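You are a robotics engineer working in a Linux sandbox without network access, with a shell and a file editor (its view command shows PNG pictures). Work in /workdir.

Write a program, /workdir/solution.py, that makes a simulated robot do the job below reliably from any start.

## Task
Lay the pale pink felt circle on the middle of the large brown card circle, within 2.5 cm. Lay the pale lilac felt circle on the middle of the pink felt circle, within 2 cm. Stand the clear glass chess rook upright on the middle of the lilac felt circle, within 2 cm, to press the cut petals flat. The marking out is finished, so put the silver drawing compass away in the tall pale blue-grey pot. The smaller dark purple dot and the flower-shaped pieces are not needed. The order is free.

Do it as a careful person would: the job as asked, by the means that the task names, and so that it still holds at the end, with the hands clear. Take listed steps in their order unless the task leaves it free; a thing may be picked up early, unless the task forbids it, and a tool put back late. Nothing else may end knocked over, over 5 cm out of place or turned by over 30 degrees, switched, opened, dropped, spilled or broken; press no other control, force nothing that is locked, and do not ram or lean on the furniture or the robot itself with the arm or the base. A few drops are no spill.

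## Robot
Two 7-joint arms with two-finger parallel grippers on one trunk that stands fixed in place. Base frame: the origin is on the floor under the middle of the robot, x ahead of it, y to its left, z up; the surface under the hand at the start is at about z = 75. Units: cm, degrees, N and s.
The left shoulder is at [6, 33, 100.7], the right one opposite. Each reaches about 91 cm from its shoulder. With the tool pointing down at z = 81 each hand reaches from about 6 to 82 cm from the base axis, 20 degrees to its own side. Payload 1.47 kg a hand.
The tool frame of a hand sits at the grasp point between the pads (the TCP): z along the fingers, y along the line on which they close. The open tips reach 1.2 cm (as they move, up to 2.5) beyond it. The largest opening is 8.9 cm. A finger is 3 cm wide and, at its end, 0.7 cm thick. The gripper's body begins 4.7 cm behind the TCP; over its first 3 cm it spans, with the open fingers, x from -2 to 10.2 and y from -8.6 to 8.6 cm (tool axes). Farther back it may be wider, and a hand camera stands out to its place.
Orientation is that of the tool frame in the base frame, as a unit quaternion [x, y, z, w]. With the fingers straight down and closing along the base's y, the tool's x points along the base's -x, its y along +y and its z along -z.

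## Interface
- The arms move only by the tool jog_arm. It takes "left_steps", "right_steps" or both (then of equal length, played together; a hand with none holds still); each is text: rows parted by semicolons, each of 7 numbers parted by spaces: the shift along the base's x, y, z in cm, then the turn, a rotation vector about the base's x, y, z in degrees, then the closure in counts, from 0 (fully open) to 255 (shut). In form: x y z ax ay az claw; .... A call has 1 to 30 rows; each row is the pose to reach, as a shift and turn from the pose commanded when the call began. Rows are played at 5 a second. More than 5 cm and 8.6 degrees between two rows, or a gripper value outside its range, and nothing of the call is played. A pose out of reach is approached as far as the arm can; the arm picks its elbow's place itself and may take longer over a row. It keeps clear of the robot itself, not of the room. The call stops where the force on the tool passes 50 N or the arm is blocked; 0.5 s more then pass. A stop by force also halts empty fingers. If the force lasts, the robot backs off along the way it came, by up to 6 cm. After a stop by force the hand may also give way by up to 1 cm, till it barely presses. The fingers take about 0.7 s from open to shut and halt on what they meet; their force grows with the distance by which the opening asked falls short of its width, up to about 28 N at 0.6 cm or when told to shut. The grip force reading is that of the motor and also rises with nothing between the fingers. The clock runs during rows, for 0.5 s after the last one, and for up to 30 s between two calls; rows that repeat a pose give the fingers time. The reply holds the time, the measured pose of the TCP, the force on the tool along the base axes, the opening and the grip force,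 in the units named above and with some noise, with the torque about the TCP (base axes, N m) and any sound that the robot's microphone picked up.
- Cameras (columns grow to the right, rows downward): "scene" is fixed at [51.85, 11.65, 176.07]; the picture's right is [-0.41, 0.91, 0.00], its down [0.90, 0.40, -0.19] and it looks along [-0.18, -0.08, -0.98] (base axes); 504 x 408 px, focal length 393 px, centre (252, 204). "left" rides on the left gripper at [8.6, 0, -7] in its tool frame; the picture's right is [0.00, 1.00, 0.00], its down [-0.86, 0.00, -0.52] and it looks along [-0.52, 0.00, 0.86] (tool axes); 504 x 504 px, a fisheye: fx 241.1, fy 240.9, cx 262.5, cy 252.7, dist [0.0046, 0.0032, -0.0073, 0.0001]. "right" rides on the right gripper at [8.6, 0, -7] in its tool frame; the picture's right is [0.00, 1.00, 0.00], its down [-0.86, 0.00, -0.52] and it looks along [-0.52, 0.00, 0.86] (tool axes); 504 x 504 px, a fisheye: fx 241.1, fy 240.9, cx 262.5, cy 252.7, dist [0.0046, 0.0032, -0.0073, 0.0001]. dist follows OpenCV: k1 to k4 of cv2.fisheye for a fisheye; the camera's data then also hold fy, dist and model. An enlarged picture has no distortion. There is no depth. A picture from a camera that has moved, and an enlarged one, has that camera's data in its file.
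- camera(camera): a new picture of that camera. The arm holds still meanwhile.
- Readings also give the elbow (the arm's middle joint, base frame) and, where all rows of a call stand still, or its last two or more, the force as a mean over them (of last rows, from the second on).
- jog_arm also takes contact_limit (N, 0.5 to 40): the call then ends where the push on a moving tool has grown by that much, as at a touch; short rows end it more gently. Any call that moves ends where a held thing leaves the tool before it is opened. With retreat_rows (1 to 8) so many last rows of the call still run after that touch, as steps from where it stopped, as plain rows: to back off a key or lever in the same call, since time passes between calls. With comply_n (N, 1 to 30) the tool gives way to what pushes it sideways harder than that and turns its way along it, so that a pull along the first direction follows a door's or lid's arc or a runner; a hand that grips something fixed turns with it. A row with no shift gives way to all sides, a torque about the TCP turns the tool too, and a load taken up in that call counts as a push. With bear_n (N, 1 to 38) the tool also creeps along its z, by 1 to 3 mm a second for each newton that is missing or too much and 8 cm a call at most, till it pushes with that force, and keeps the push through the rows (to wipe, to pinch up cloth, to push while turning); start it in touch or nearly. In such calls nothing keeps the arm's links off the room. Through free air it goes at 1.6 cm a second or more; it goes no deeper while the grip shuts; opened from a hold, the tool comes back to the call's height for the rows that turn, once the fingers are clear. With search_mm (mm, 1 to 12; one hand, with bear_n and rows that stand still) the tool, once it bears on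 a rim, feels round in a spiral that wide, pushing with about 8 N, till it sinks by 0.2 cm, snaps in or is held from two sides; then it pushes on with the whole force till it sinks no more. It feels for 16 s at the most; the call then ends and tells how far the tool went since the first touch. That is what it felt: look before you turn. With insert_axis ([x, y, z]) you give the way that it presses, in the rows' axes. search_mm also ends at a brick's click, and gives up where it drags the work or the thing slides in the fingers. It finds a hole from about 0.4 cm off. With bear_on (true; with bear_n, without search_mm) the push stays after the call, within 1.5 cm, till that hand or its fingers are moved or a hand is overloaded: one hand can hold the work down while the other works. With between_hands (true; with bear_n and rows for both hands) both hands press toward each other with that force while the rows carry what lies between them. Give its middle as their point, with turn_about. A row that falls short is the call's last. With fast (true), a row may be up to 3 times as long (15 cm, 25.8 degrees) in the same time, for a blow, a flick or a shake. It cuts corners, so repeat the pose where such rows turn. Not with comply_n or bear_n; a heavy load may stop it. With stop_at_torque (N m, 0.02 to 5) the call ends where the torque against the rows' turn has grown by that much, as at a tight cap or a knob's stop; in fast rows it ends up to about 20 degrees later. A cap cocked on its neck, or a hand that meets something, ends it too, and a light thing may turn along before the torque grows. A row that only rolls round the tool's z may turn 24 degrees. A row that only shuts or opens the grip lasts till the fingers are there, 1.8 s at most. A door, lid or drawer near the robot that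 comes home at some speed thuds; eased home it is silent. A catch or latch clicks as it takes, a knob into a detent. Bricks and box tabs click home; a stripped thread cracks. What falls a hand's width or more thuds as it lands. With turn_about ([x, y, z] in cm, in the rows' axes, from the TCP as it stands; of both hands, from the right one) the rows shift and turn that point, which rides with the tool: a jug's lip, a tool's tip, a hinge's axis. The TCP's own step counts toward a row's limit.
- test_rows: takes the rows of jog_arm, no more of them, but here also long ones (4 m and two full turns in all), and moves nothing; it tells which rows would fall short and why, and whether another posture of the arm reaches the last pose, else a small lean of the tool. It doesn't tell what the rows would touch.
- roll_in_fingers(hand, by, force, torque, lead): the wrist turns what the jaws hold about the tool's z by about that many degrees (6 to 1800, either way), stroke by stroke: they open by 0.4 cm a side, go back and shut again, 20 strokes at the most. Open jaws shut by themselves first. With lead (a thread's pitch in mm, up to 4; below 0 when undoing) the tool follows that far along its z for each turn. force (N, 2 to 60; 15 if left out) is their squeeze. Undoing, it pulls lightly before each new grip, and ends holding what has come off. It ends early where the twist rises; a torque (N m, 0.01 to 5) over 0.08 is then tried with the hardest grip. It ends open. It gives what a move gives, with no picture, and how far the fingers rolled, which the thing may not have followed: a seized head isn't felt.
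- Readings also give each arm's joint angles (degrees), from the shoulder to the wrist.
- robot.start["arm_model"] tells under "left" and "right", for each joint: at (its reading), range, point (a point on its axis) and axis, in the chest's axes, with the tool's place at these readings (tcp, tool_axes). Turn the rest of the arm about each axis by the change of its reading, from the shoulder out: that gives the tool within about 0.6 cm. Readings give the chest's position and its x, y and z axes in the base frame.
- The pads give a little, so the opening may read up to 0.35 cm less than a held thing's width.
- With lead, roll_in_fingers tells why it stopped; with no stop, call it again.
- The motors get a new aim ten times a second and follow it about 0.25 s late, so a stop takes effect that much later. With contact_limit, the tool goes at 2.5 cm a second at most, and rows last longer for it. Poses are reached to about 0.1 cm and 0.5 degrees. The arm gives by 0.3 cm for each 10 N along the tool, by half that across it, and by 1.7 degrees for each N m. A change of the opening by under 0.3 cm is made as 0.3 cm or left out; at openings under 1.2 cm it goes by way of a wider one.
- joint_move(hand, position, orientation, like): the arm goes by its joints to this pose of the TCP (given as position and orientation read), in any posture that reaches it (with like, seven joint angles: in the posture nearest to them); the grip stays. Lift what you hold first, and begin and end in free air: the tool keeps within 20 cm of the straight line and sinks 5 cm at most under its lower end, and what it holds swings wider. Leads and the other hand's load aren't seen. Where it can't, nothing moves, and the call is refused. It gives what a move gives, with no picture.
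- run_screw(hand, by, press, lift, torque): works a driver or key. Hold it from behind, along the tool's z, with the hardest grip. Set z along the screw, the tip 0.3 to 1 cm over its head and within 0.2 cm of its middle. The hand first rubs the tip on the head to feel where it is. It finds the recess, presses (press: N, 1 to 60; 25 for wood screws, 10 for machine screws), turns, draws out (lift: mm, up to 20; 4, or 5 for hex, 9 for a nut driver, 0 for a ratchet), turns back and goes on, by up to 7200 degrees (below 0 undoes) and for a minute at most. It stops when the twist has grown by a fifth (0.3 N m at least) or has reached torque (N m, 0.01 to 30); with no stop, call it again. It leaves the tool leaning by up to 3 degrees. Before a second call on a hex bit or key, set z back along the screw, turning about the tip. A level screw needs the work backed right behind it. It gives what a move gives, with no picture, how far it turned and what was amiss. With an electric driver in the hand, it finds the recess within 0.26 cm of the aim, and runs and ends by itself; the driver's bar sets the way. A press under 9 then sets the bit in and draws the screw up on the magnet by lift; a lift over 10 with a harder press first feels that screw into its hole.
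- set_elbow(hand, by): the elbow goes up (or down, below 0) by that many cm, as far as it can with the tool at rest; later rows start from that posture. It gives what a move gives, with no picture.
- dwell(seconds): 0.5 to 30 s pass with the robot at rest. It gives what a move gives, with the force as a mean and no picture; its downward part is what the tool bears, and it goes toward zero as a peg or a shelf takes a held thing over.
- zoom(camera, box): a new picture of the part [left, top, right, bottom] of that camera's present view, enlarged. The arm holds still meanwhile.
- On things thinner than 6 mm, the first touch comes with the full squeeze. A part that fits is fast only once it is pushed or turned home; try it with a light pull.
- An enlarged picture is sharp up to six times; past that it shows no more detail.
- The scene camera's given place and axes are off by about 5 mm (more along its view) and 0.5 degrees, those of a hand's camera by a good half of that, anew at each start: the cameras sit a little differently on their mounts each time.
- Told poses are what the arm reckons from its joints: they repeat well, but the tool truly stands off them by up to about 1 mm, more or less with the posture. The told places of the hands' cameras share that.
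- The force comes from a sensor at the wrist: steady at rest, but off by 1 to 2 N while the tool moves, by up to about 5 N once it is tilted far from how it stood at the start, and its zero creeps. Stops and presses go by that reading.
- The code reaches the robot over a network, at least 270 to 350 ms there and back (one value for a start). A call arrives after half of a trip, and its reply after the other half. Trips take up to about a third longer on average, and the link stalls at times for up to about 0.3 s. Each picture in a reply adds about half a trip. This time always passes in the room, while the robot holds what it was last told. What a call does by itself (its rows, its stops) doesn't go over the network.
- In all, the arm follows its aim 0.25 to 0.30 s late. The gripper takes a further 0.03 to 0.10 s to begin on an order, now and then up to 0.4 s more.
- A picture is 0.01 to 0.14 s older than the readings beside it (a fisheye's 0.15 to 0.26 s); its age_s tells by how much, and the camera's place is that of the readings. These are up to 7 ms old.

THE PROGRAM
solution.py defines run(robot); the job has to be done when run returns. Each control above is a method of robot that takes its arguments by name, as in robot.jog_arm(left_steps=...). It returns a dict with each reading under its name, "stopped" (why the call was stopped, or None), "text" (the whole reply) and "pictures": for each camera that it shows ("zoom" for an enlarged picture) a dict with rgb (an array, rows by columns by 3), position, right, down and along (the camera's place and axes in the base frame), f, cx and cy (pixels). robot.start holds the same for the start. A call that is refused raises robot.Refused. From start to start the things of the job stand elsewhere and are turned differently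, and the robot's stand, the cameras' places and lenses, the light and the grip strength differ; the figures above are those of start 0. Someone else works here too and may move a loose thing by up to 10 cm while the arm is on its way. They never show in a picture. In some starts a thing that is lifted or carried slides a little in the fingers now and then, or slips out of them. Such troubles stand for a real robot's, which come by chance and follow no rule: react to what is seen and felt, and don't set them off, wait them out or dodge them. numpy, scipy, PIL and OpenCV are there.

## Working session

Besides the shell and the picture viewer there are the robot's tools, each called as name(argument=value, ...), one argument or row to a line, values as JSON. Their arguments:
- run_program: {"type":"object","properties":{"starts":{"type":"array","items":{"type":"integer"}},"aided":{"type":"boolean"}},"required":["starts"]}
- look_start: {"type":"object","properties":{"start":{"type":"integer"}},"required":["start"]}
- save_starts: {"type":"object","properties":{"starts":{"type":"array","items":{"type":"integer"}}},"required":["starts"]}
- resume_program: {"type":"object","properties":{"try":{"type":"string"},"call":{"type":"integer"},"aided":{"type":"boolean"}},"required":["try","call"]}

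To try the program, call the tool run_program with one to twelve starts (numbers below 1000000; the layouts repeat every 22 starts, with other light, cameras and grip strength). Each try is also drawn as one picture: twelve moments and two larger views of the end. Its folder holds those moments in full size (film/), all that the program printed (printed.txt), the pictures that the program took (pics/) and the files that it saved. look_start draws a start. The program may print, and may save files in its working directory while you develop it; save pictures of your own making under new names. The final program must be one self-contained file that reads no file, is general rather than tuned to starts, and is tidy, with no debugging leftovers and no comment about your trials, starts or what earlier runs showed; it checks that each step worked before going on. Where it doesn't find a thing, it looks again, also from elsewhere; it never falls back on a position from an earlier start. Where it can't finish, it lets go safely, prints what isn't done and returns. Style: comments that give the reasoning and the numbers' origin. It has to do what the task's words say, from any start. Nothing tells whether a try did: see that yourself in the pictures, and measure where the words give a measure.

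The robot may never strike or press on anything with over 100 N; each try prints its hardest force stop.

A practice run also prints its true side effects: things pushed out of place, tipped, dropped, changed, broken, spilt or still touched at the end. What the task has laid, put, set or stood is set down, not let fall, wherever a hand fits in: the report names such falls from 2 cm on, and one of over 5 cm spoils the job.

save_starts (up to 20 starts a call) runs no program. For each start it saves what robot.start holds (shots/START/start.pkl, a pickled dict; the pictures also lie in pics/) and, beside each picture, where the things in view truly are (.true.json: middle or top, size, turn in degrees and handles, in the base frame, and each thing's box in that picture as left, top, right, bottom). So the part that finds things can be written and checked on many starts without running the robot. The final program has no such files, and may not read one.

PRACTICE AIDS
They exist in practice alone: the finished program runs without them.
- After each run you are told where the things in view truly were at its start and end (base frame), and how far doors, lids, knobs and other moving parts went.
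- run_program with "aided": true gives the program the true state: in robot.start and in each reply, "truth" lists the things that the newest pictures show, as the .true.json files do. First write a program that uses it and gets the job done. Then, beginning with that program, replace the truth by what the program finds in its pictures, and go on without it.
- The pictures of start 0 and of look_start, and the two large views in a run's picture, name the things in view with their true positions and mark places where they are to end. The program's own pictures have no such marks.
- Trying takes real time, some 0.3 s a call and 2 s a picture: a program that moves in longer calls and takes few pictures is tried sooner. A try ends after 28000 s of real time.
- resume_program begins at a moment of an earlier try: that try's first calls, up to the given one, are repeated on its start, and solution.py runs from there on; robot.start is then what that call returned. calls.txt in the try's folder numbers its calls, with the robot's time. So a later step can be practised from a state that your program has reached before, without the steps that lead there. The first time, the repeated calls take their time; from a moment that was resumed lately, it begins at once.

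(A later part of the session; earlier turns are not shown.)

run_program(
  starts=[2002,2003,2004,2005,2006,2007,2009,2010],
)

```text
start 2002: the program ran to its end; ended at 329 s after 172 calls; force stops 0; side effects: none; picture: runs/021_start2002/film.png
truly, at the start (base frame, cm): pink felt circle middle [35.0, -12.5, 75.1], its own corners [[32.9, -10.4, 75.1], [32.9, -14.6, 75.1], [37.1, -14.6, 75.1], [37.1, -10.4, 75.1]], 100% lying open; large card circle middle [54.0, -11.0, 75.0], its own corners [[48.3, -5.3, 75.0], [48.3, -16.7, 75.0], [59.7, -16.7, 75.0], [59.7, -5.3, 75.0]], 100% lying open; lilac felt circle middle [35.0, -19.5, 75.1], its own corners [[32.9, -17.4, 75.1], [32.9, -21.6, 75.1], [37.1, -21.6, 75.1], [37.1, -17.4, 75.1]], 100% lying open; glass chess rook middle [31.6, 9.1, 77.8], turned -78.0 degrees; drawing compass middle [29.3, -6.6, 75.4], turned 3.0 degrees; pencil pot middle [57.9, 21.5, 79.8], turned 170.0 degrees; small white felt dot middle [41.5, -13.5, 75.1], its own corners [[40.1, -12.1, 75.1], [40.1, -14.9, 75.1], [42.9, -14.9, 75.1], [42.9, -12.1, 75.1]], 100% lying open; light felt leaf middle [41.5, -22.1, 75.1], its own corners [[40.2, -19.6, 75.1], [40.8, -23.4, 75.1], [42.8, -24.5, 75.1], [42.2, -20.6, 75.1]], 100% lying open; dark felt leaf middle [46.2, -26.6, 75.1], its own corners [[43.5, -25.2, 75.1], [44.6, -27.3, 75.1], [48.5, -27.8, 75.1], [47.4, -25.7, 75.1]], 100% lying open; compass leg middle [30.6, -10.0, 75.3], turned to 48.1 degrees (shut 8.0, open 90.0); glue gun switch middle [35.0, -43.0, 87.6], slid to 0.0 (shut 0.0, open 1.2); coral felt flower middle [33.8, -26.8, 75.1], its own corners [[32.1, -24.5, 75.1], [31.0, -27.7, 75.1], [36.6, -27.7, 75.1], [35.5, -24.5, 75.1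]], 100% lying open; glue gun trigger middle [35.0, -41.2, 82.1], slid to -0.0 (shut 0.0, open 1.2); small purple felt dot middle [27.0, -26.0, 75.1], its own corners [[25.6, -24.6, 75.1], [25.6, -27.4, 75.1], [28.4, -27.4, 75.1], [28.4, -24.6, 75.1]], 100% lying open; cordless glue gun middle [35.0, -40.9, 81.1], turned -90.0 degrees; pink felt flower middle [28.0, -32.0, 75.1], its own corners [[26.3, -29.7, 75.1], [25.2, -32.9, 75.1], [30.8, -32.9, 75.1], [29.7, -29.7, 75.1]], 100% lying open
truly, at the end (base frame, cm): pink felt circle middle [53.6, -11.5, 75.3], its own corners [[51.6, -9.4, 75.7], [51.4, -13.4, 75.4], [55.6, -13.6, 75.5], [55.8, -9.4, 75.2]], 100% lying open; large card circle middle [53.9, -11.2, 75.0], its own corners [[48.2, -5.4, 75.0], [48.2, -16.9, 75.0], [59.6, -16.9, 75.0], [59.7, -5.5, 75.0]], 100% lying open; lilac felt circle middle [53.6, -11.5, 75.5], its own corners [[51.5, -9.5, 75.8], [51.4, -13.5, 75.7], [55.6, -13.6, 75.7], [55.7, -9.5, 75.4]], 100% lying open; glass chess rook middle [53.7, -11.5, 77.9], turned -74.0 degrees; drawing compass middle [59.5, 21.4, 80.7], turned -74.0 degrees; pencil pot middle [57.9, 21.5, 79.8], turned 170.0 degrees; glue gun switch middle [35.0, -43.0, 87.6], slid to 0.0 (shut 0.0, open 1.2); glue stick middle [35.0, -49.6, 85.7], slid to 0.0 (shut 0.0, open 6.8); cordless glue gun middle [35.0, -40.9, 81.1], turned -90.0 degrees; work light switch middle [35.6, -71.4, 98.4], turned to 14.0 degrees (shut -14.0, open 14.0); pink felt sheet middle [37.2, 42.8, 75.4], its own corners [[25.8, 51.0, 75.1], [24.6, 37.8, 75.1], [44.0, 30.4, 75.5], [47.0, 57.1, 75.2]], 100% lying open; pink felt flower middle [28.0, -32.0, 75.1], its own corners [[26.3, -29.7, 75.1], [25.2, -32.9, 75.1], [30.8, -32.9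, 75.1], [29.7, -29.7, 75.1]], 100% lying open; lilac felt sheet middle [36.4, 31.4, 75.4], its own corners [[26.8, 42.4, 75.3], [24.7, 20.8, 75.1], [45.6, 18.3, 75.4], [44.8, 44.8, 75.4]], 100% lying open; coral felt flower middle [33.8, -26.8, 75.1], its own corners [[32.1, -24.5, 75.1], [31.0, -27.7, 75.1], [36.6, -27.7, 75.1], [35.5, -24.5, 75.1]], 100% lying open; small purple felt dot middle [27.0, -26.0, 75.1], its own corners [[25.6, -24.6, 75.1], [25.6, -27.4, 75.1], [28.4, -27.4, 75.1], [28.4, -24.6, 75.1]], 100% lying open; cutting mat middle [44.6, 25.6, 75.1], turned -90.0 degrees
truly, parts that move: compass leg turns from 8 (shut) to 90 (open) degrees: 48.1 at the start, 16.9 to 48.1 on the way, 16.9 at the end; glue gun switch slides from 0 (shut) to 12 (open) mm: 0 at the start, 0 to 0 on the way, 0 at the end; glue gun trigger slides from 0 (shut) to 12 (open) mm: -0 at the start, -0 to -0 on the way, -0 at the end; glue stick slides from 0 (shut) to 68 (open) mm: 0 at the start, 0 to 0 on the way, 0 at the end; work light switch turns from -14 (shut) to 14 (open) degrees: 14 at the start, 14 to 14 on the way, 14 at the end
Done: the stack is built, and the compass is in the pot.

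start 2003: the program ran to its end; ended at 304 s after 165 calls; force stops 0; side effects: none; picture: runs/021_start2003/film.png
truly, at the start (base frame, cm): pink felt circle middle [40.0, -12.5, 75.1], its own corners [[37.9, -10.4, 75.1], [37.9, -14.6, 75.1], [42.1, -14.6, 75.1], [42.1, -10.4, 75.1]], 100% lying open; large card circle middle [59.0, -11.0, 75.0], its own corners [[53.3, -5.3, 75.0], [53.3, -16.7, 75.0], [64.7, -16.7, 75.0], [64.7, -5.3, 75.0]], 100% lying open; lilac felt circle middle [40.0, -19.5, 75.1], its own corners [[37.9, -17.4, 75.1], [37.9, -21.6, 75.1], [42.1, -21.6, 75.1], [42.1, -17.4, 75.1]], 100% lying open; glass chess rook middle [40.9, 16.0, 77.8], turned -82.0 degrees; drawing compass middle [41.0, -5.1, 75.4], turned -39.0 degrees; pencil pot middle [69.0, 21.0, 79.7], turned -90.0 degrees; compass leg middle [39.6, -8.5, 75.3], turned to 48.1 degrees (shut 8.0, open 90.0); small white felt dot middle [46.5, -13.5, 75.1], its own corners [[45.1, -12.1, 75.1], [45.1, -14.9, 75.1], [47.9, -14.9, 75.1], [47.9, -12.1, 75.1]], 100% lying open; light felt leaf middle [46.5, -22.0, 75.1], its own corners [[45.2, -19.5, 75.1], [45.8, -23.4, 75.1], [47.8, -24.5, 75.1], [47.2, -20.6, 75.1]], 100% lying open; coral felt flower middle [38.8, -26.8, 75.1], its own corners [[37.1, -24.5, 75.1], [36.0, -27.7, 75.1], [41.6, -27.7, 75.1], [40.5, -24.5, 75.1]], 100% lying open; small purple felt dot middle [32.0, -26.0, 75.1], its own corners [[30.6, -24.6, 75.1], [30.6, -27.4, 75.1], [33.4, -27.4, 75.1], [33.4, -24.6, 75.1]], 100% lying open; glue gun switch middle [40.0, -43.0, 87.6], slid to 0.0 (shut 0.0, open 1.2); dark felt leaf middle [51.2, -26.6, 75.1], its own corners [[48.5, -25.2, 75.1], [49.6, -27.3, 75.1], [53.5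, -27.8, 75.1], [52.4, -25.7, 75.1]], 100% lying open; pink felt flower middle [33.0, -32.0, 75.1], its own corners [[31.3, -29.7, 75.1], [30.2, -32.9, 75.1], [35.8, -32.9, 75.1], [34.7, -29.7, 75.1]], 100% lying open; glue gun trigger middle [40.0, -41.2, 82.1], slid to -0.0 (shut 0.0, open 1.2); lilac felt sheet middle [41.4, 31.4, 75.4], its own corners [[31.8, 42.4, 75.3], [29.7, 20.8, 75.1], [50.6, 18.3, 75.4], [49.8, 44.8, 75.4]], 100% lying open
truly, at the end (base frame, cm): pink felt circle middle [58.9, -11.4, 75.3], its own corners [[56.8, -9.4, 75.7], [56.8, -13.5, 75.2], [61.0, -13.5, 75.5], [61.0, -9.4, 75.4]], 100% lying open; large card circle middle [59.2, -11.8, 75.0], its own corners [[53.5, -6.1, 75.0], [53.5, -17.5, 75.0], [64.9, -17.6, 75.0], [65.0, -6.1, 75.0]], 100% lying open; lilac felt circle middle [58.7, -11.5, 75.5], its own corners [[56.7, -9.5, 76.0], [56.5, -13.5, 75.4], [60.7, -13.6, 75.7], [60.9, -9.5, 75.6]], 100% lying open; glass chess rook middle [59.0, -11.7, 77.9], turned -78.0 degrees; drawing compass middle [71.0, 20.2, 80.6], turned -106.0 degrees; pencil pot middle [69.0, 21.0, 79.7], turned -90.0 degrees; glue gun switch middle [40.0, -43.0, 87.6], slid to 0.0 (shut 0.0, open 1.2); glue stick middle [40.0, -49.6, 85.7], slid to 0.0 (shut 0.0, open 6.8); cordless glue gun middle [40.0, -40.9, 81.1], turned -90.0 degrees; pink felt flower middle [33.0, -32.0, 75.1], its own corners [[31.3, -29.7, 75.1], [30.2, -32.9, 75.1], [35.8, -32.9, 75.1], [34.7, -29.7, 75.1]], 100% lying open; pink felt sheet middle [42.2, 42.8, 75.4], its own corners [[30.7, 51.0, 75.1], [29.6, 37.8, 75.1], [49.0, 30.4, 75.5], [52.0, 57.1, 75.2]], 100% lying open; lilac felt sheet middle [41.4, 31.4, 75.4], its own corners [[31.8, 42.4, 75.3], [29.7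, 20.8, 75.1], [50.6, 18.3, 75.4], [49.8, 44.8, 75.4]], 100% lying open; small purple felt dot middle [32.0, -26.0, 75.1], its own corners [[30.6, -24.6, 75.1], [30.6, -27.4, 75.1], [33.4, -27.4, 75.1], [33.4, -24.6, 75.1]], 100% lying open; coral felt flower middle [38.8, -26.8, 75.1], its own corners [[37.1, -24.5, 75.1], [36.0, -27.7, 75.1], [41.6, -27.7, 75.1], [40.5, -24.5, 75.1]], 100% lying open; cutting mat middle [49.6, 25.6, 75.1], turned -90.0 degrees; light felt leaf middle [46.5, -22.0, 75.1], its own corners [[45.2, -19.5, 75.1], [45.8, -23.4, 75.1], [47.8, -24.5, 75.1], [47.2, -20.6, 75.1]], 100% lying open
truly, parts that move: compass leg turns from 8 (shut) to 90 (open) degrees: 48.1 at the start, 16.3 to 48.1 on the way, 16.3 at the end; glue gun switch slides from 0 (shut) to 12 (open) mm: 0 at the start, 0 to 0 on the way, 0 at the end; glue gun trigger slides from 0 (shut) to 12 (open) mm: -0 at the start, -0 to -0 on the way, -0 at the end; glue stick slides from 0 (shut) to 68 (open) mm: 0 at the start, 0 to 0 on the way, 0 at the end
Done: the stack is built, and the compass is in the pot.

start 2004: the program ran to its end; ended at 345 s after 200 calls; force stops 0; side effects: none; picture: runs/021_start2004/film.png
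truly, at the start (base frame, cm): pink felt circle middle [30.0, -7.5, 75.1], its own corners [[27.9, -5.4, 75.1], [27.9, -9.6, 75.1], [32.1, -9.6, 75.1], [32.1, -5.4, 75.1]], 100% lying open; large card circle middle [49.0, -6.0, 75.0], its own corners [[43.3, -0.3, 75.0], [43.3, -11.7, 75.0], [54.7, -11.7, 75.0], [54.7, -0.3, 75.0]], 100% lying open; lilac felt circle middle [30.0, -14.5, 75.1], its own corners [[27.9, -12.4, 75.1], [27.9, -16.6, 75.1], [32.1, -16.6, 75.1], [32.1, -12.4, 75.1]], 100% lying open; glass chess rook middle [31.0, 10.5, 77.8], turned -45.0 degrees; drawing compass middle [22.0, 0.5, 75.4], turned 72.0 degrees; pencil pot middle [59.0, 26.0, 79.7], turned -90.0 degrees; small white felt dot middle [36.5, -8.5, 75.1], its own corners [[35.1, -7.1, 75.1], [35.1, -9.9, 75.1], [37.9, -9.9, 75.1], [37.9, -7.1, 75.1]], 100% lying open; light felt leaf middle [36.5, -17.1, 75.1], its own corners [[35.2, -14.5, 75.1], [35.8, -18.4, 75.1], [37.8, -19.5, 75.1], [37.2, -15.6, 75.1]], 100% lying open; cutting mat middle [39.6, 30.6, 75.1], turned -90.0 degrees; compass leg middle [25.7, 0.4, 75.3], turned to 48.1 degrees (shut 8.0, open 90.0); short pencil middle [44.5, 34.5, 75.7], turned -78.0 degrees; dark felt leaf middle [41.2, -21.6, 75.1], its own corners [[38.5, -20.2, 75.1], [39.6, -22.3, 75.1], [43.5, -22.8, 75.1], [42.4, -20.7, 75.1]], 100% lying open; lilac felt sheet middle [31.4, 36.4, 75.4], its own corners [[21.8, 47.4, 75.3], [19.7, 25.8, 75.1], [40.6, 23.3, 75.4], [39.8, 49.8, 75.4]], 100% lying open; medium card circle middle [45.5, 24.3, 75.3], its own corners [[43.3, 26.5, 75.3], [43.3, 22.2, 75.3], [47.7, 22.2, 75.3], [47.7, 26.5, 75.3]], 100% lying open; coral felt flower middle [28.8, -21.8, 75.1], its own corners [[27.1, -19.5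, 75.1], [26.0, -22.7, 75.1], [31.6, -22.7, 75.1], [30.5, -19.5, 75.1]], 100% lying open; small card circle middle [49.6, 18.9, 75.3], its own corners [[48.2, 20.3, 75.3], [48.2, 17.5, 75.3], [50.9, 17.5, 75.3], [51.0, 20.3, 75.3]], 100% lying open
truly, at the end (base frame, cm): pink felt circle middle [49.0, -6.0, 75.2], its own corners [[46.9, -3.9, 75.2], [46.8, -8.1, 75.2], [51.0, -8.2, 75.2], [51.1, -4.0, 75.2]], 100% lying open; large card circle middle [48.9, -6.0, 75.0], its own corners [[43.2, -0.3, 75.0], [43.2, -11.7, 75.0], [54.6, -11.8, 75.0], [54.7, -0.3, 75.0]], 100% lying open; lilac felt circle middle [49.0, -6.2, 75.4], its own corners [[47.0, -4.1, 75.5], [46.9, -8.2, 75.6], [51.1, -8.2, 75.8], [51.2, -4.1, 75.5]], 100% lying open; glass chess rook middle [49.2, -5.9, 77.8], turned -43.0 degrees; drawing compass middle [60.6, 27.4, 80.6], turned -40.0 degrees; pencil pot middle [59.0, 26.0, 79.7], turned -90.0 degrees; glue gun switch middle [30.0, -38.0, 87.6], slid to 0.0 (shut 0.0, open 1.2); glue stick middle [30.0, -44.6, 85.7], slid to 0.0 (shut 0.0, open 6.8); cordless glue gun middle [30.0, -35.9, 81.1], turned -90.0 degrees; work light switch middle [30.6, -66.4, 98.4], turned to 14.0 degrees (shut -14.0, open 14.0); lilac felt sheet middle [31.4, 36.4, 75.4], its own corners [[21.8, 47.4, 75.3], [19.7, 25.8, 75.1], [40.6, 23.3, 75.4], [39.8, 49.8, 75.4]], 100% lying open; pink felt sheet middle [32.2, 47.8, 75.4], its own corners [[20.8, 56.0, 75.1], [19.6, 42.8, 75.1], [39.0, 35.4, 75.5], [42.0, 62.1, 75.2]], 100% lying open; cutting mat middle [39.6, 30.6, 75.1], turned -90.0 degrees; short pencil middle [44.5, 34.5, 75.7], turned -78.0 degrees; chalk pencil middle [43.0, -48.0, 75.4], turned -76.0 degrees; marking pencil middle [47.0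, -47.0, 75.4], turned -70.0 degrees
truly, parts that move: compass leg turns from 8 (shut) to 90 (open) degrees: 48.1 at the start, 17.2 to 48.1 on the way, 17.2 at the end; glue gun switch slides from 0 (shut) to 12 (open) mm: 0 at the start, 0 to 0 on the way, 0 at the end; glue stick slides from 0 (shut) to 68 (open) mm: 0 at the start, 0 to 0 on the way, 0 at the end; glue gun trigger slides from 0 (shut) to 12 (open) mm: -0 at the start, -0 to -0 on the way, -0 at the end; needle bar slides from 0 (shut) to 28 (open) mm: 0 at the start, 0 to 0 on the way, 0 at the end; work light switch turns from -14 (shut) to 14 (open) degrees: 14 at the start, 14 to 14 on the way, 14 at the end
Done: the stack is built, and the compass is in the pot.

start 2005: the program ran to its end; ended at 328 s after 163 calls; force stops 0; side effects: none; picture: runs/021_start2005/film.png
truly, at the start (base frame, cm): pink felt circle middle [40.0, -7.5, 75.1], its own corners [[37.9, -5.4, 75.1], [37.9, -9.6, 75.1], [42.1, -9.6, 75.1], [42.1, -5.4, 75.1]], 100% lying open; large card circle middle [59.0, -6.0, 75.0], its own corners [[53.3, -0.3, 75.0], [53.3, -11.7, 75.0], [64.7, -11.7, 75.0], [64.7, -0.3, 75.0]], 100% lying open; lilac felt circle middle [40.0, -14.5, 75.1], its own corners [[37.9, -12.4, 75.1], [37.9, -16.6, 75.1], [42.1, -16.6, 75.1], [42.1, -12.4, 75.1]], 100% lying open; glass chess rook middle [40.5, 12.1, 77.8], turned 172.0 degrees; drawing compass middle [42.4, 2.0, 75.4], turned -96.0 degrees; pencil pot middle [69.0, 26.0, 79.7], turned -90.0 degrees; glue gun switch middle [40.0, -38.0, 87.6], slid to 0.0 (shut 0.0, open 1.2); small white felt dot middle [46.5, -8.5, 75.1], its own corners [[45.1, -7.1, 75.1], [45.1, -9.9, 75.1], [47.9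, -9.9, 75.1], [47.9, -7.1, 75.1]], 100% lying open; coral felt flower middle [38.8, -21.8, 75.1], its own corners [[37.1, -19.5, 75.1], [36.0, -22.7, 75.1], [41.6, -22.7, 75.1], [40.5, -19.5, 75.1]], 100% lying open; light felt leaf middle [46.5, -17.1, 75.1], its own corners [[45.2, -14.6, 75.1], [45.8, -18.4, 75.1], [47.8, -19.5, 75.1], [47.2, -15.6, 75.1]], 100% lying open; small purple felt dot middle [32.0, -21.0, 75.1], its own corners [[30.6, -19.6, 75.1], [30.6, -22.4, 75.1], [33.4, -22.4, 75.1], [33.4, -19.6, 75.1]], 100% lying open; compass leg middle [38.8, 1.3, 75.3], turned to 48.1 degrees (shut 8.0, open 90.0); glue gun trigger middle [40.0, -36.2, 82.1], slid to -0.0 (shut 0.0, open 1.2); pink felt flower middle [33.0, -27.0, 75.1], its own corners [[31.3, -24.7, 75.1], [30.2, -27.9, 75.1], [35.8, -27.9, 75.1], [34.7, -24.7, 75.1]], 100% lying open; dark felt leaf middle [51.2, -21.6, 75.1], its own corners [[48.5, -20.2, 75.1], [49.6, -22.3, 75.1], [53.5, -22.8, 75.1], [52.4, -20.7, 75.1]], 100% lying open; cordless glue gun middle [40.0, -35.9, 81.1], turned -90.0 degrees
truly, at the end (base frame, cm): pink felt circle middle [58.4, -6.4, 75.3], its own corners [[56.1, -4.6, 75.4], [56.5, -8.7, 75.3], [60.7, -8.2, 75.7], [60.3, -4.1, 75.2]], 100% lying open; large card circle middle [58.6, -6.2, 75.0], its own corners [[52.8, -0.5, 75.0], [52.9, -12.0, 75.0], [64.4, -11.9, 75.0], [64.3, -0.5, 75.0]], 100% lying open; lilac felt circle middle [58.5, -6.3, 75.5], its own corners [[56.3, -4.4, 75.6], [56.5, -8.5, 75.5], [60.7, -8.2, 75.9], [60.5, -4.1, 75.4]], 100% lying open; glass chess rook middle [58.3, -6.2, 77.9], turned 172.0 degrees; drawing compass middle [70.7, 26.8, 80.6], turned -50.0 degrees; pencil pot middle [69.0, 26.0, 79.7], turned -90.0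 degrees; glue gun switch middle [40.0, -38.0, 87.6], slid to 0.0 (shut 0.0, open 1.2); glue stick middle [40.0, -44.6, 85.7], slid to 0.0 (shut 0.0, open 6.8); cordless glue gun middle [40.0, -35.9, 81.1], turned -90.0 degrees; work light switch middle [40.6, -66.4, 98.4], turned to 14.0 degrees (shut -14.0, open 14.0); lilac felt sheet middle [41.4, 36.4, 75.4], its own corners [[31.8, 47.4, 75.3], [29.7, 25.8, 75.1], [50.6, 23.3, 75.4], [49.8, 49.8, 75.4]], 100% lying open; pink felt sheet middle [42.2, 47.8, 75.4], its own corners [[30.8, 56.0, 75.1], [29.6, 42.8, 75.1], [49.0, 35.4, 75.5], [52.0, 62.1, 75.2]], 100% lying open; pink felt flower middle [33.0, -27.0, 75.1], its own corners [[31.3, -24.7, 75.1], [30.2, -27.9, 75.1], [35.8, -27.9, 75.1], [34.7, -24.7, 75.1]], 100% lying open; small purple felt dot middle [32.0, -21.0, 75.1], its own corners [[30.6, -19.6, 75.1], [30.6, -22.4, 75.1], [33.4, -22.4, 75.1], [33.4, -19.6, 75.1]], 100% lying open; coral felt flower middle [38.8, -21.8, 75.1], its own corners [[37.1, -19.5, 75.1], [36.0, -22.7, 75.1], [41.6, -22.7, 75.1], [40.5, -19.5, 75.1]], 100% lying open; cutting mat middle [49.6, 30.6, 75.1], turned -90.0 degrees
truly, parts that move: glue gun switch slides from 0 (shut) to 12 (open) mm: 0 at the start, 0 to 0 on the way, 0 at the end; compass leg turns from 8 (shut) to 90 (open) degrees: 48.1 at the start, 16.9 to 48.1 on the way, 16.9 at the end; glue gun trigger slides from 0 (shut) to 12 (open) mm: -0 at the start, -0 to -0 on the way, -0 at the end; glue stick slides from 0 (shut) to 68 (open) mm: 0 at the start, 0 to 0 on the way, 0 at the end; work light switch turns from -14 (shut) to 14 (open) degrees: 14 at the start, 14 to 14 on the way, 14 at the end
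Done: the stack is built, and the compass is in the pot.

start 2006: the program ran to its end; ended at 316 s after 165 calls; force stops 0; side effects: none; picture: runs/021_start2006/film.png
truly, at the start (base frame, cm): pink felt circle middle [35.0, -12.5, 75.1], its own corners [[32.9, -10.4, 75.1], [32.9, -14.6, 75.1], [37.1, -14.6, 75.1], [37.1, -10.4, 75.1]], 100% lying open; large card circle middle [54.0, -11.0, 75.0], its own corners [[48.3, -5.3, 75.0], [48.3, -16.7, 75.0], [59.7, -16.7, 75.0], [59.7, -5.3, 75.0]], 100% lying open; lilac felt circle middle [35.0, -19.5, 75.1], its own corners [[32.9, -17.4, 75.1], [32.9, -21.6, 75.1], [37.1, -21.6, 75.1], [37.1, -17.4, 75.1]], 100% lying open; glass chess rook middle [37.0, 11.5, 77.8], turned 106.0 degrees; drawing compass middle [26.9, -10.4, 75.4], turned 82.0 degrees; pencil pot middle [64.0, 21.0, 79.7], turned -90.0 degrees; light felt leaf middle [41.5, -22.1, 75.1], its own corners [[40.2, -19.6, 75.1], [40.8, -23.4, 75.1], [42.8, -24.5, 75.1], [42.2, -20.6, 75.1]], 100% lying open; small white felt dot middle [41.5, -13.5, 75.1], its own corners [[40.1, -12.1, 75.1], [40.1, -14.9, 75.1], [42.9, -14.9, 75.1], [42.9, -12.1, 75.1]], 100% lying open; glue gun switch middle [35.0, -43.0, 87.6], slid to 0.0 (shut 0.0, open 1.2); dark felt leaf middle [46.2, -26.6, 75.1], its own corners [[43.5, -25.2, 75.1], [44.6, -27.3, 75.1], [48.5, -27.8, 75.1], [47.4, -25.7, 75.1]], 100% lying open; coral felt flower middle [33.8, -26.8, 75.1], its own corners [[32.1, -24.5, 75.1], [31.0, -27.7, 75.1], [36.6, -27.7, 75.1], [35.5, -24.5, 75.1]], 100% lying open; glue gun trigger middle [35.0, -41.2, 82.1], slid to -0.0 (shut 0.0, open 1.2); compass leg middle [30.5, -9.9, 75.4], turned to 48.1 degrees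 (shut 8.0, open 90.0); small purple felt dot middle [27.0, -26.0, 75.1], its own corners [[25.6, -24.6, 75.1], [25.6, -27.4, 75.1], [28.4, -27.4, 75.1], [28.4, -24.6, 75.1]], 100% lying open; cordless glue gun middle [35.0, -40.9, 81.1], turned -90.0 degrees; pink felt flower middle [28.0, -32.0, 75.1], its own corners [[26.3, -29.7, 75.1], [25.2, -32.9, 75.1], [30.8, -32.9, 75.1], [29.7, -29.7, 75.1]], 100% lying open
truly, at the end (base frame, cm): pink felt circle middle [53.1, -11.3, 75.3], its own corners [[51.0, -9.3, 75.7], [51.0, -13.4, 75.2], [55.2, -13.4, 75.4], [55.2, -9.2, 75.4]], 100% lying open; large card circle middle [53.6, -11.0, 75.0], its own corners [[47.9, -5.3, 75.0], [47.9, -16.8, 75.0], [59.3, -16.8, 75.0], [59.3, -5.3, 75.0]], 100% lying open; lilac felt circle middle [52.6, -11.5, 75.5], its own corners [[50.6, -9.5, 75.9], [50.5, -13.5, 75.4], [54.7, -13.6, 75.5], [54.8, -9.4, 75.6]], 100% lying open; glass chess rook middle [52.7, -11.8, 77.8], turned 107.0 degrees; drawing compass middle [65.8, 21.9, 80.6], turned -52.0 degrees; pencil pot middle [64.0, 21.0, 79.7], turned -90.0 degrees; glue gun switch middle [35.0, -43.0, 87.6], slid to 0.0 (shut 0.0, open 1.2); glue stick middle [35.0, -49.6, 85.7], slid to 0.0 (shut 0.0, open 6.8); cordless glue gun middle [35.0, -40.9, 81.1], turned -90.0 degrees; work light switch middle [35.6, -71.4, 98.4], turned to 14.0 degrees (shut -14.0, open 14.0); pink felt sheet middle [37.2, 42.8, 75.4], its own corners [[25.8, 51.0, 75.1], [24.6, 37.8, 75.1], [44.0, 30.4, 75.5], [47.0, 57.1, 75.2]], 100% lying open; pink felt flower middle [28.0, -32.0, 75.1], its own corners [[26.3, -29.7, 75.1], [25.2, -32.9, 75.1], [30.8, -32.9, 75.1], [29.7, -29.7, 75.1]], 100% lying open; lilac felt sheet middle [36.4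, 31.4, 75.4], its own corners [[26.8, 42.4, 75.3], [24.7, 20.8, 75.1], [45.6, 18.3, 75.4], [44.8, 44.8, 75.4]], 100% lying open; coral felt flower middle [33.8, -26.8, 75.1], its own corners [[32.1, -24.5, 75.1], [31.0, -27.7, 75.1], [36.6, -27.7, 75.1], [35.5, -24.5, 75.1]], 100% lying open; small purple felt dot middle [27.0, -26.0, 75.1], its own corners [[25.6, -24.6, 75.1], [25.6, -27.4, 75.1], [28.4, -27.4, 75.1], [28.4, -24.6, 75.1]], 100% lying open; cutting mat middle [44.6, 25.6, 75.1], turned -90.0 degrees
truly, parts that move: glue gun switch slides from 0 (shut) to 12 (open) mm: 0 at the start, 0 to 0 on the way, 0 at the end; glue gun trigger slides from 0 (shut) to 12 (open) mm: -0 at the start, -0 to -0 on the way, -0 at the end; compass leg turns from 8 (shut) to 90 (open) degrees: 48.1 at the start, 17 to 48.1 on the way, 17 at the end; glue stick slides from 0 (shut) to 68 (open) mm: 0 at the start, 0 to 0 on the way, 0 at the end; work light switch turns from -14 (shut) to 14 (open) degrees: 14 at the start, 14 to 14 on the way, 14 at the end
Done: the stack is built, and the compass is in the pot.

start 2007: the program ran to its end; ended at 324 s after 163 calls; force stops 0; side effects: none; picture: runs/021_start2007/film.png
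truly, at the start (base frame, cm): pink felt circle middle [40.0, -7.5, 75.1], its own corners [[37.9, -5.4, 75.1], [37.9, -9.6, 75.1], [42.1, -9.6, 75.1], [42.1, -5.4, 75.1]], 100% lying open; large card circle middle [59.0, -6.0, 75.0], its own corners [[53.3, -0.3, 75.0], [53.3, -11.7, 75.0], [64.7, -11.7, 75.0], [64.7, -0.3, 75.0]], 100% lying open; lilac felt circle middle [40.0, -14.5, 75.1], its own corners [[37.9, -12.4, 75.1], [37.9, -16.6, 75.1], [42.1, -16.6, 75.1], [42.1, -12.4, 75.1]], 100% lying open; glass chess rook middle [41.8, 16.0, 77.8], turned -115.0 degrees; drawing compass middle [36.7, 2.3, 75.4], turned -90.0 degrees; pencil pot middle [69.0, 26.0, 79.7], turned -90.0 degrees; small white felt dot middle [46.5, -8.5, 75.1], its own corners [[45.1, -7.1, 75.1], [45.1, -9.9, 75.1], [47.9, -9.9, 75.1], [47.9, -7.1, 75.1]], 100% lying open; compass leg middle [33.2, 1.2, 75.3], turned to 48.1 degrees (shut 8.0, open 90.0); glue gun switch middle [40.0, -38.0, 87.6], slid to 0.0 (shut 0.0, open 1.2); light felt leaf middle [46.5, -17.1, 75.1], its own corners [[45.2, -14.6, 75.1], [45.8, -18.4, 75.1], [47.8, -19.5, 75.1], [47.2, -15.6, 75.1]], 100% lying open; coral felt flower middle [38.8, -21.8, 75.1], its own corners [[37.1, -19.5, 75.1], [36.0, -22.7, 75.1], [41.6, -22.7, 75.1], [40.5, -19.5, 75.1]], 100% lying open; small purple felt dot middle [32.0, -21.0, 75.1], its own corners [[30.6, -19.6, 75.1], [30.6, -22.4, 75.1], [33.4, -22.4, 75.1], [33.4, -19.6, 75.1]], 100% lying open; glue gun trigger middle [40.0, -36.2, 82.1], slid to -0.0 (shut 0.0, open 1.2); dark felt leaf middle [51.2, -21.6, 75.1], its own corners [[48.5, -20.2, 75.1], [49.6, -22.3, 75.1], [53.5, -22.8, 75.1], [52.4, -20.7, 75.1]], 100% lying open; pink felt flower middle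 [33.0, -27.0, 75.1], its own corners [[31.3, -24.7, 75.1], [30.2, -27.9, 75.1], [35.8, -27.9, 75.1], [34.7, -24.7, 75.1]], 100% lying open; cordless glue gun middle [40.0, -35.9, 81.1], turned -90.0 degrees
truly, at the end (base frame, cm): pink felt circle middle [58.6, -6.3, 75.3], its own corners [[56.3, -4.4, 75.5], [56.7, -8.5, 75.3], [60.9, -8.2, 75.5], [60.5, -4.0, 75.3]], 100% lying open; large card circle middle [58.8, -6.1, 75.0], its own corners [[53.1, -0.3, 75.0], [53.1, -11.8, 75.0], [64.5, -11.9, 75.0], [64.6, -0.4, 75.0]], 100% lying open; lilac felt circle middle [58.5, -6.2, 75.5], its own corners [[56.3, -4.3, 75.8], [56.5, -8.4, 75.5], [60.7, -8.1, 75.8], [60.5, -4.0, 75.4]], 100% lying open; glass chess rook middle [58.4, -6.2, 77.9], turned -116.0 degrees; drawing compass middle [70.4, 26.8, 80.5], turned -48.0 degrees; pencil pot middle [69.0, 26.0, 79.7], turned -90.0 degrees; glue gun switch middle [40.0, -38.0, 87.6], slid to 0.0 (shut 0.0, open 1.2); glue stick middle [40.0, -44.6, 85.7], slid to 0.0 (shut 0.0, open 6.8); cordless glue gun middle [40.0, -35.9, 81.1], turned -90.0 degrees; work light switch middle [40.6, -66.4, 98.4], turned to 14.0 degrees (shut -14.0, open 14.0); lilac felt sheet middle [41.4, 36.4, 75.4], its own corners [[31.8, 47.4, 75.3], [29.7, 25.8, 75.1], [50.6, 23.3, 75.4], [49.8, 49.8, 75.4]], 100% lying open; pink felt sheet middle [42.2, 47.8, 75.4], its own corners [[30.8, 56.0, 75.1], [29.6, 42.8, 75.1], [49.0, 35.4, 75.5], [52.0, 62.1, 75.2]], 100% lying open; pink felt flower middle [33.0, -27.0, 75.1], its own corners [[31.3, -24.7, 75.1], [30.2, -27.9, 75.1], [35.8, -27.9, 75.1], [34.7, -24.7, 75.1]], 100% lying open; small purple felt dot middle [32.0, -21.0, 75.1], its own corners [[30.6, -19.6, 75.1], [30.6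, -22.4, 75.1], [33.4, -22.4, 75.1], [33.4, -19.6, 75.1]], 100% lying open; coral felt flower middle [38.8, -21.8, 75.1], its own corners [[37.1, -19.5, 75.1], [36.0, -22.7, 75.1], [41.6, -22.7, 75.1], [40.5, -19.5, 75.1]], 100% lying open; cutting mat middle [49.6, 30.6, 75.1], turned -90.0 degrees
truly, parts that move: compass leg turns from 8 (shut) to 90 (open) degrees: 48.1 at the start, 16.5 to 48.1 on the way, 16.5 at the end; glue gun switch slides from 0 (shut) to 12 (open) mm: 0 at the start, 0 to 0 on the way, 0 at the end; glue gun trigger slides from 0 (shut) to 12 (open) mm: -0 at the start, -0 to -0 on the way, -0 at the end; glue stick slides from 0 (shut) to 68 (open) mm: 0 at the start, 0 to 0 on the way, 0 at the end; work light switch turns from -14 (shut) to 14 (open) degrees: 14 at the start, 14 to 14 on the way, 14 at the end
Done: the stack is built, and the compass is in the pot.

start 2009: the program ran to its end; ended at 331 s after 172 calls; force stops 0; side effects: none; picture: runs/021_start2009/film.png
truly, at the start (base frame, cm): pink felt circle middle [35.0, -22.5, 75.1], its own corners [[32.9, -20.4, 75.1], [32.9, -24.6, 75.1], [37.1, -24.6, 75.1], [37.1, -20.4, 75.1]], 100% lying open; large card circle middle [54.0, -21.0, 75.0], its own corners [[48.3, -15.3, 75.0], [48.3, -26.7, 75.0], [59.7, -26.7, 75.0], [59.7, -15.3, 75.0]], 100% lying open; lilac felt circle middle [35.0, -29.5, 75.1], its own corners [[32.9, -27.4, 75.1], [32.9, -31.6, 75.1], [37.1, -31.6, 75.1], [37.1, -27.4, 75.1]], 100% lying open; glass chess rook middle [32.2, -4.4, 77.8], turned 159.0 degrees; drawing compass middle [36.8, -11.6, 75.4], turned 177.0 degrees; pencil pot middle [64.4, 19.2, 79.7], turned 91.0 degrees; small white felt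 dot middle [41.5, -23.5, 75.1], its own corners [[40.1, -22.1, 75.1], [40.1, -24.9, 75.1], [42.9, -24.9, 75.1], [42.9, -22.1, 75.1]], 100% lying open; light felt leaf middle [41.5, -32.1, 75.1], its own corners [[40.2, -29.6, 75.1], [40.8, -33.4, 75.1], [42.8, -34.5, 75.1], [42.2, -30.6, 75.1]], 100% lying open; dark felt leaf middle [46.2, -36.6, 75.1], its own corners [[43.5, -35.2, 75.1], [44.6, -37.3, 75.1], [48.5, -37.8, 75.1], [47.4, -35.7, 75.1]], 100% lying open; compass leg middle [35.9, -8.1, 75.5], turned to 48.1 degrees (shut 8.0, open 90.0); coral felt flower middle [33.8, -36.8, 75.1], its own corners [[32.1, -34.5, 75.1], [31.0, -37.7, 75.1], [36.6, -37.7, 75.1], [35.5, -34.5, 75.1]], 100% lying open; glue gun switch middle [35.0, -53.0, 87.6], slid to 0.0 (shut 0.0, open 1.2); small purple felt dot middle [27.0, -36.0, 75.1], its own corners [[25.6, -34.6, 75.1], [25.6, -37.4, 75.1], [28.4, -37.4, 75.1], [28.4, -34.6, 75.1]], 100% lying open; glue gun trigger middle [35.0, -51.2, 82.1], slid to -0.0 (shut 0.0, open 1.2); button middle [69.3, -16.3, 75.9], turned -30.0 degrees; pink felt flower middle [28.0, -42.0, 75.1], its own corners [[26.3, -39.7, 75.1], [25.2, -42.9, 75.1], [30.7, -42.9, 75.1], [29.7, -39.7, 75.1]], 100% lying open
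truly, at the end (base frame, cm): pink felt circle middle [53.3, -21.4, 75.3], its own corners [[51.2, -19.5, 75.6], [51.2, -23.5, 75.4], [55.5, -23.4, 75.5], [55.4, -19.3, 75.4]], 100% lying open; large card circle middle [53.7, -21.1, 75.0], its own corners [[48.1, -15.3, 75.0], [47.9, -26.7, 75.0], [59.4, -26.9, 75.0], [59.6, -15.4, 75.0]], 100% lying open; lilac felt circle middle [53.2, -21.4, 75.6], its own corners [[51.1, -19.4, 75.9], [51.1, -23.5, 75.6], [55.3, -23.4, 75.8], [55.3, -19.4, 75.8]], 100% lying open; glass chess rook middle [53.1, -21.5, 77.9], turned 158.0 degrees; drawing compass middle [66.8, 19.0, 80.6], turned -94.0 degrees; pencil pot middle [64.4, 19.2, 79.7], turned 91.0 degrees; glue gun switch middle [35.0, -53.0, 87.6], slid to 0.0 (shut 0.0, open 1.2); glue stick middle [35.0, -59.6, 85.7], slid to 0.0 (shut 0.0, open 6.8); cordless glue gun middle [35.0, -50.9, 81.1], turned -90.0 degrees; coral felt flower middle [33.8, -36.8, 75.1], its own corners [[32.1, -34.5, 75.1], [31.0, -37.7, 75.1], [36.6, -37.7, 75.1], [35.5, -34.5, 75.1]], 100% lying open; pink felt flower middle [28.0, -42.0, 75.1], its own corners [[26.3, -39.7, 75.1], [25.2, -42.9, 75.1], [30.7, -42.9, 75.1], [29.7, -39.7, 75.1]], 100% lying open; small purple felt dot middle [27.0, -36.0, 75.1], its own corners [[25.6, -34.6, 75.1], [25.6, -37.4, 75.1], [28.4, -37.4, 75.1], [28.4, -34.6, 75.1]], 100% lying open; pink felt sheet middle [37.2, 32.8, 75.4], its own corners [[25.8, 41.0, 75.1], [24.6, 27.8, 75.1], [44.0, 20.4, 75.5], [47.0, 47.1, 75.2]], 100% lying open; light felt leaf middle [41.5, -32.1, 75.1], its own corners [[40.2, -29.6, 75.1], [40.8, -33.4, 75.1], [42.8, -34.5, 75.1], [42.2, -30.6, 75.1]], 100% lying open; dark felt leaf middle [46.2, -36.6, 75.1],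 its own corners [[43.5, -35.2, 75.1], [44.6, -37.3, 75.1], [48.5, -37.8, 75.1], [47.4, -35.7, 75.1]], 100% lying open; blue felt offcut middle [42.1, 51.1, 75.1], its own corners [[32.7, 46.6, 75.1], [30.5, 41.8, 75.1], [48.6, 43.7, 75.1], [49.7, 69.1, 75.1]], 100% lying open
truly, parts that move: compass leg turns from 8 (shut) to 90 (open) degrees: 48.1 at the start, 19.5 to 48.1 on the way, 19.5 at the end; glue gun switch slides from 0 (shut) to 12 (open) mm: 0 at the start, 0 to 0 on the way, 0 at the end; glue gun trigger slides from 0 (shut) to 12 (open) mm: -0 at the start, -0 to -0 on the way, -0 at the end; doll ear turns from -60 (shut) to 60 (open) degrees: 0.1 at the start, 0.1 to 0.1 on the way, 0.1 at the end; doll leg turns from -12 (shut) to 85 (open) degrees: -0 at the start, -0 to -0 on the way, -0 at the end; glue stick slides from 0 (shut) to 68 (open) mm: 0 at the start, 0 to 0 on the way, 0 at the end
Done: the stack is built, and the compass is in the pot.

start 2010: the program ran to its end; ended at 318 s after 166 calls; force stops 0; side effects: none; picture: runs/021_start2010/film.png
truly, at the start (base frame, cm): pink felt circle middle [45.0, -12.5, 75.1], its own corners [[42.9, -10.4, 75.1], [42.9, -14.6, 75.1], [47.1, -14.6, 75.1], [47.1, -10.4, 75.1]], 100% lying open; large card circle middle [64.0, -11.0, 75.0], its own corners [[58.3, -5.3, 75.0], [58.3, -16.7, 75.0], [69.7, -16.7, 75.0], [69.7, -5.3, 75.0]], 100% lying open; lilac felt circle middle [45.0, -19.5, 75.1], its own corners [[42.9, -17.4, 75.1], [42.9, -21.6, 75.1], [47.1, -21.6, 75.1], [47.1, -17.4, 75.1]], 100% lying open; glass chess rook middle [46.7, 4.8, 77.8], turned 70.0 degrees; drawing compass middle [52.9, -1.1, 75.4], turned 2.0 degrees; pencil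 pot middle [74.0, 21.0, 79.7], turned -90.0 degrees; glue gun switch middle [45.0, -43.0, 87.6], slid to 0.0 (shut 0.0, open 1.2); small white felt dot middle [51.5, -13.5, 75.1], its own corners [[50.1, -12.1, 75.1], [50.1, -14.9, 75.1], [52.9, -14.9, 75.1], [52.9, -12.1, 75.1]], 100% lying open; light felt leaf middle [51.5, -22.1, 75.1], its own corners [[50.2, -19.6, 75.1], [50.8, -23.4, 75.1], [52.8, -24.5, 75.1], [52.2, -20.6, 75.1]], 100% lying open; coral felt flower middle [43.8, -26.8, 75.1], its own corners [[42.1, -24.5, 75.1], [41.0, -27.7, 75.1], [46.6, -27.7, 75.1], [45.5, -24.5, 75.1]], 100% lying open; small purple felt dot middle [37.0, -26.0, 75.1], its own corners [[35.6, -24.6, 75.1], [35.6, -27.4, 75.1], [38.4, -27.4, 75.1], [38.4, -24.6, 75.1]], 100% lying open; glue gun trigger middle [45.0, -41.2, 82.1], slid to -0.0 (shut 0.0, open 1.2); pink felt flower middle [38.0, -32.0, 75.1], its own corners [[36.3, -29.7, 75.1], [35.2, -32.9, 75.1], [40.8, -32.9, 75.1], [39.7, -29.7, 75.1]], 100% lying open; dark felt leaf middle [56.2, -26.6, 75.1], its own corners [[53.5, -25.2, 75.1], [54.6, -27.3, 75.1], [58.5, -27.8, 75.1], [57.4, -25.7, 75.1]], 100% lying open; compass leg middle [54.1, -4.6, 75.3], turned to 48.1 degrees (shut 8.0, open 90.0); cordless glue gun middle [45.0, -40.9, 81.1], turned -90.0 degrees
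truly, at the end (base frame, cm): pink felt circle middle [63.7, -11.5, 75.3], its own corners [[61.5, -9.5, 75.7], [61.6, -13.6, 75.3], [65.9, -13.5, 75.4], [65.7, -9.3, 75.3]], 100% lying open; large card circle middle [63.8, -11.1, 75.0], its own corners [[58.2, -5.3, 75.0], [58.0, -16.7, 75.0], [69.5, -16.9, 75.0], [69.6, -5.4, 75.0]], 100% lying open; lilac felt circle middle [63.7, -11.5, 75.5], its own corners [[61.5, -9.6, 76.0], [61.6, -13.6, 75.5], [65.8, -13.5, 75.6], [65.7, -9.3, 75.6]], 100% lying open; glass chess rook middle [64.1, -11.7, 77.9], turned 69.0 degrees; drawing compass middle [76.3, 21.4, 81.0], turned -75.0 degrees; pencil pot middle [74.0, 21.0, 79.7], turned -90.0 degrees; glue gun switch middle [45.0, -43.0, 87.6], slid to 0.0 (shut 0.0, open 1.2); glue stick middle [45.0, -49.6, 85.7], slid to 0.0 (shut 0.0, open 6.8); cordless glue gun middle [45.0, -40.9, 81.1], turned -90.0 degrees; pink felt flower middle [38.0, -32.0, 75.1], its own corners [[36.3, -29.7, 75.1], [35.2, -32.9, 75.1], [40.8, -32.9, 75.1], [39.7, -29.7, 75.1]], 100% lying open; pink felt sheet middle [47.2, 42.8, 75.4], its own corners [[35.8, 51.0, 75.1], [34.6, 37.8, 75.1], [54.0, 30.4, 75.5], [57.0, 57.1, 75.2]], 100% lying open; small purple felt dot middle [37.0, -26.0, 75.1], its own corners [[35.6, -24.6, 75.1], [35.6, -27.4, 75.1], [38.4, -27.4, 75.1], [38.4, -24.6, 75.1]], 100% lying open; lilac felt sheet middle [46.4, 31.4, 75.4], its own corners [[36.8, 42.4, 75.3], [34.7, 20.8, 75.1], [55.6, 18.3, 75.4], [54.8, 44.8, 75.4]], 100% lying open; coral felt flower middle [43.8, -26.8, 75.1], its own corners [[42.1, -24.5, 75.1], [41.0, -27.7, 75.1], [46.6, -27.7, 75.1], [45.5, -24.5, 75.1]], 100% lying open; light felt leaf middle [51.5, -22.1, 75.1], its own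 corners [[50.2, -19.6, 75.1], [50.8, -23.4, 75.1], [52.8, -24.5, 75.1], [52.2, -20.6, 75.1]], 100% lying open; cutting mat middle [54.6, 25.6, 75.1], turned -90.0 degrees
truly, parts that move: glue gun switch slides from 0 (shut) to 12 (open) mm: 0 at the start, 0 to 0 on the way, 0 at the end; glue gun trigger slides from 0 (shut) to 12 (open) mm: -0 at the start, -0 to -0 on the way, -0 at the end; compass leg turns from 8 (shut) to 90 (open) degrees: 48.1 at the start, 10.9 to 48.1 on the way, 10.9 at the end; glue stick slides from 0 (shut) to 68 (open) mm: 0 at the start, 0 to 0 on the way, 0 at the end
Done: the stack is built, and the compass is in the pot.
```

View /workdir/runs/021_start2010/film.png

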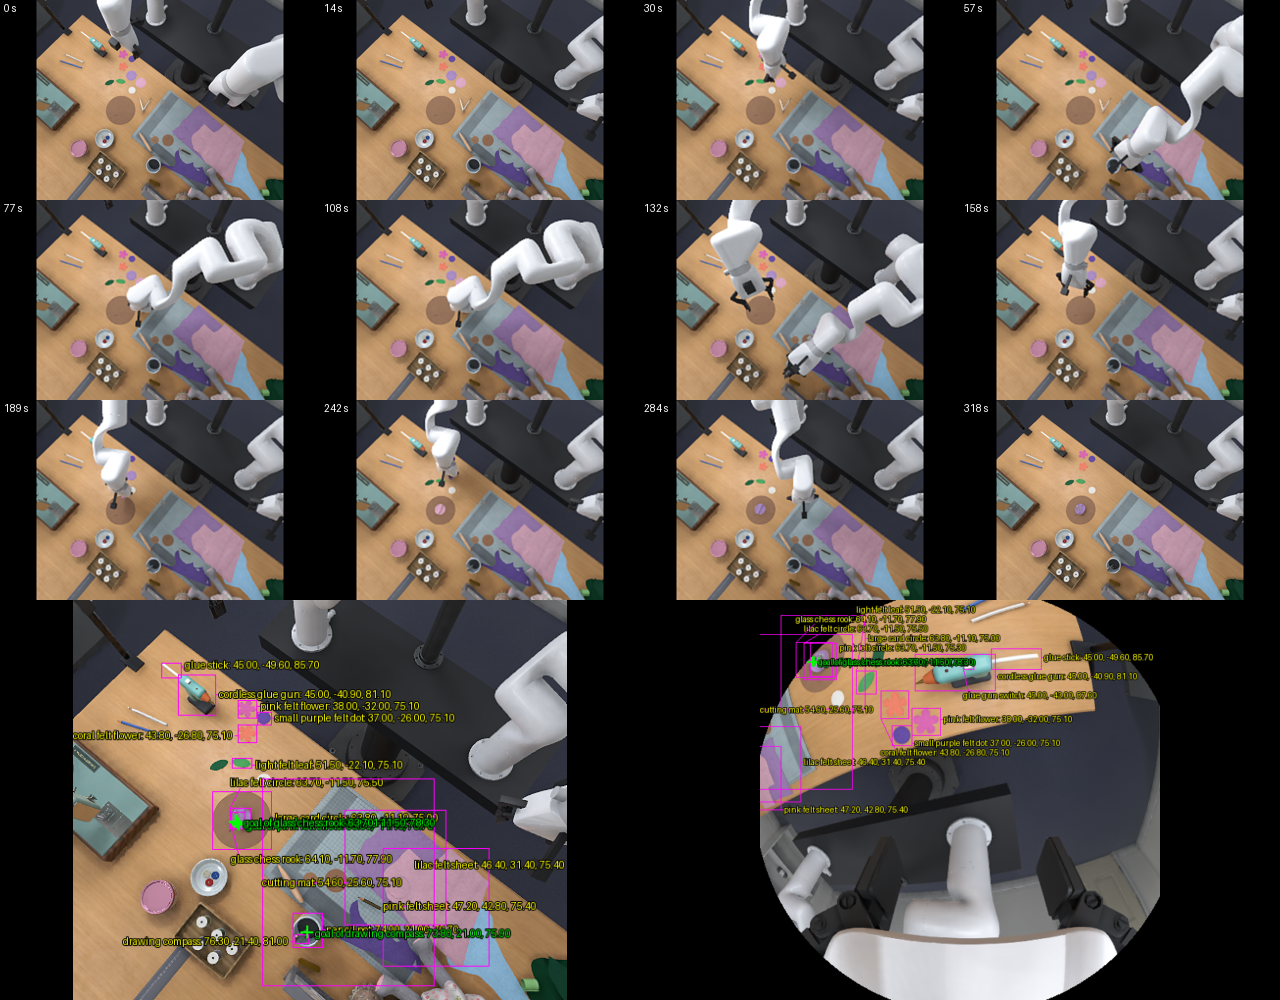

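```bash
cd /workdir; cat runs/021_start*/printed.txt | sort | uniq -c; ls runs/021_start2010/pics | tr '\n' ' ' | cut -c1-900; echo; sed -n 36,66p runs/021_start2010/calls.txt | cut -c1-170
```

```text
      8 Done: the stack is built, and the compass is in the pot.
000_left.json 000_left.png 000_right.json 000_right.png 000_scene.json 000_scene.png 007_scene.json 007_scene.png 009_right.json 009_right.png 012_right.json 012_right.png 015_right.json 015_right.png 019_right.json 019_right.png 024_left.json 024_left.png 027_left.json 027_left.png 031_left.json 031_left.png 034_left.json 034_left.png 036_left.json 036_left.png 037_left.json 037_left.png 038_zoom.json 038_zoom.png 041_left.json 041_left.png 042_zoom.json 042_zoom.png 046_left.json 046_left.png 047_zoom.json 047_zoom.png 049_left.json 049_left.png 050_zoom.json 050_zoom.png 069_left.json 069_left.png 073_right.json 073_right.png 074_zoom.json 074_zoom.png 076_right.json 076_right.png 077_zoom.json 077_zoom.png 089_left.json 089_left.png 090_left.json 090_left.png 091_zoom.json 091_zoom.png 095_right.json 095_right.png 097_right.json 097_right.png 099_right.json 099_right.png 103_right.js

36 69.3 s zoom
37 72.2 s jog_arm
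38 72.5 s camera
39 72.9 s zoom
40 77.0 s jog_arm
41 80.3 s jog_arm
42 81.3 s jog_arm
43 83.8 s jog_arm
44 85.1 s jog_arm
45 86.2 s jog_arm
46 98.0 s jog_arm
47 99.6 s jog_arm
48 100.7 s jog_arm
49 108.1 s jog_arm
50 109.5 s jog_arm
51 111.4 s jog_arm
52 114.0 s jog_arm
53 114.3 s camera
54 116.4 s jog_arm
55 120.5 s jog_arm
56 120.8 s camera
57 121.3 s zoom
58 124.3 s jog_arm
59 124.6 s camera
60 125.1 s zoom
61 131.9 s jog_arm
62 137.1 s jog_arm
63 138.2 s jog_arm
64 140.0 s jog_arm
65 142.5 s jog_arm
66 146.3 s jog_arm
```

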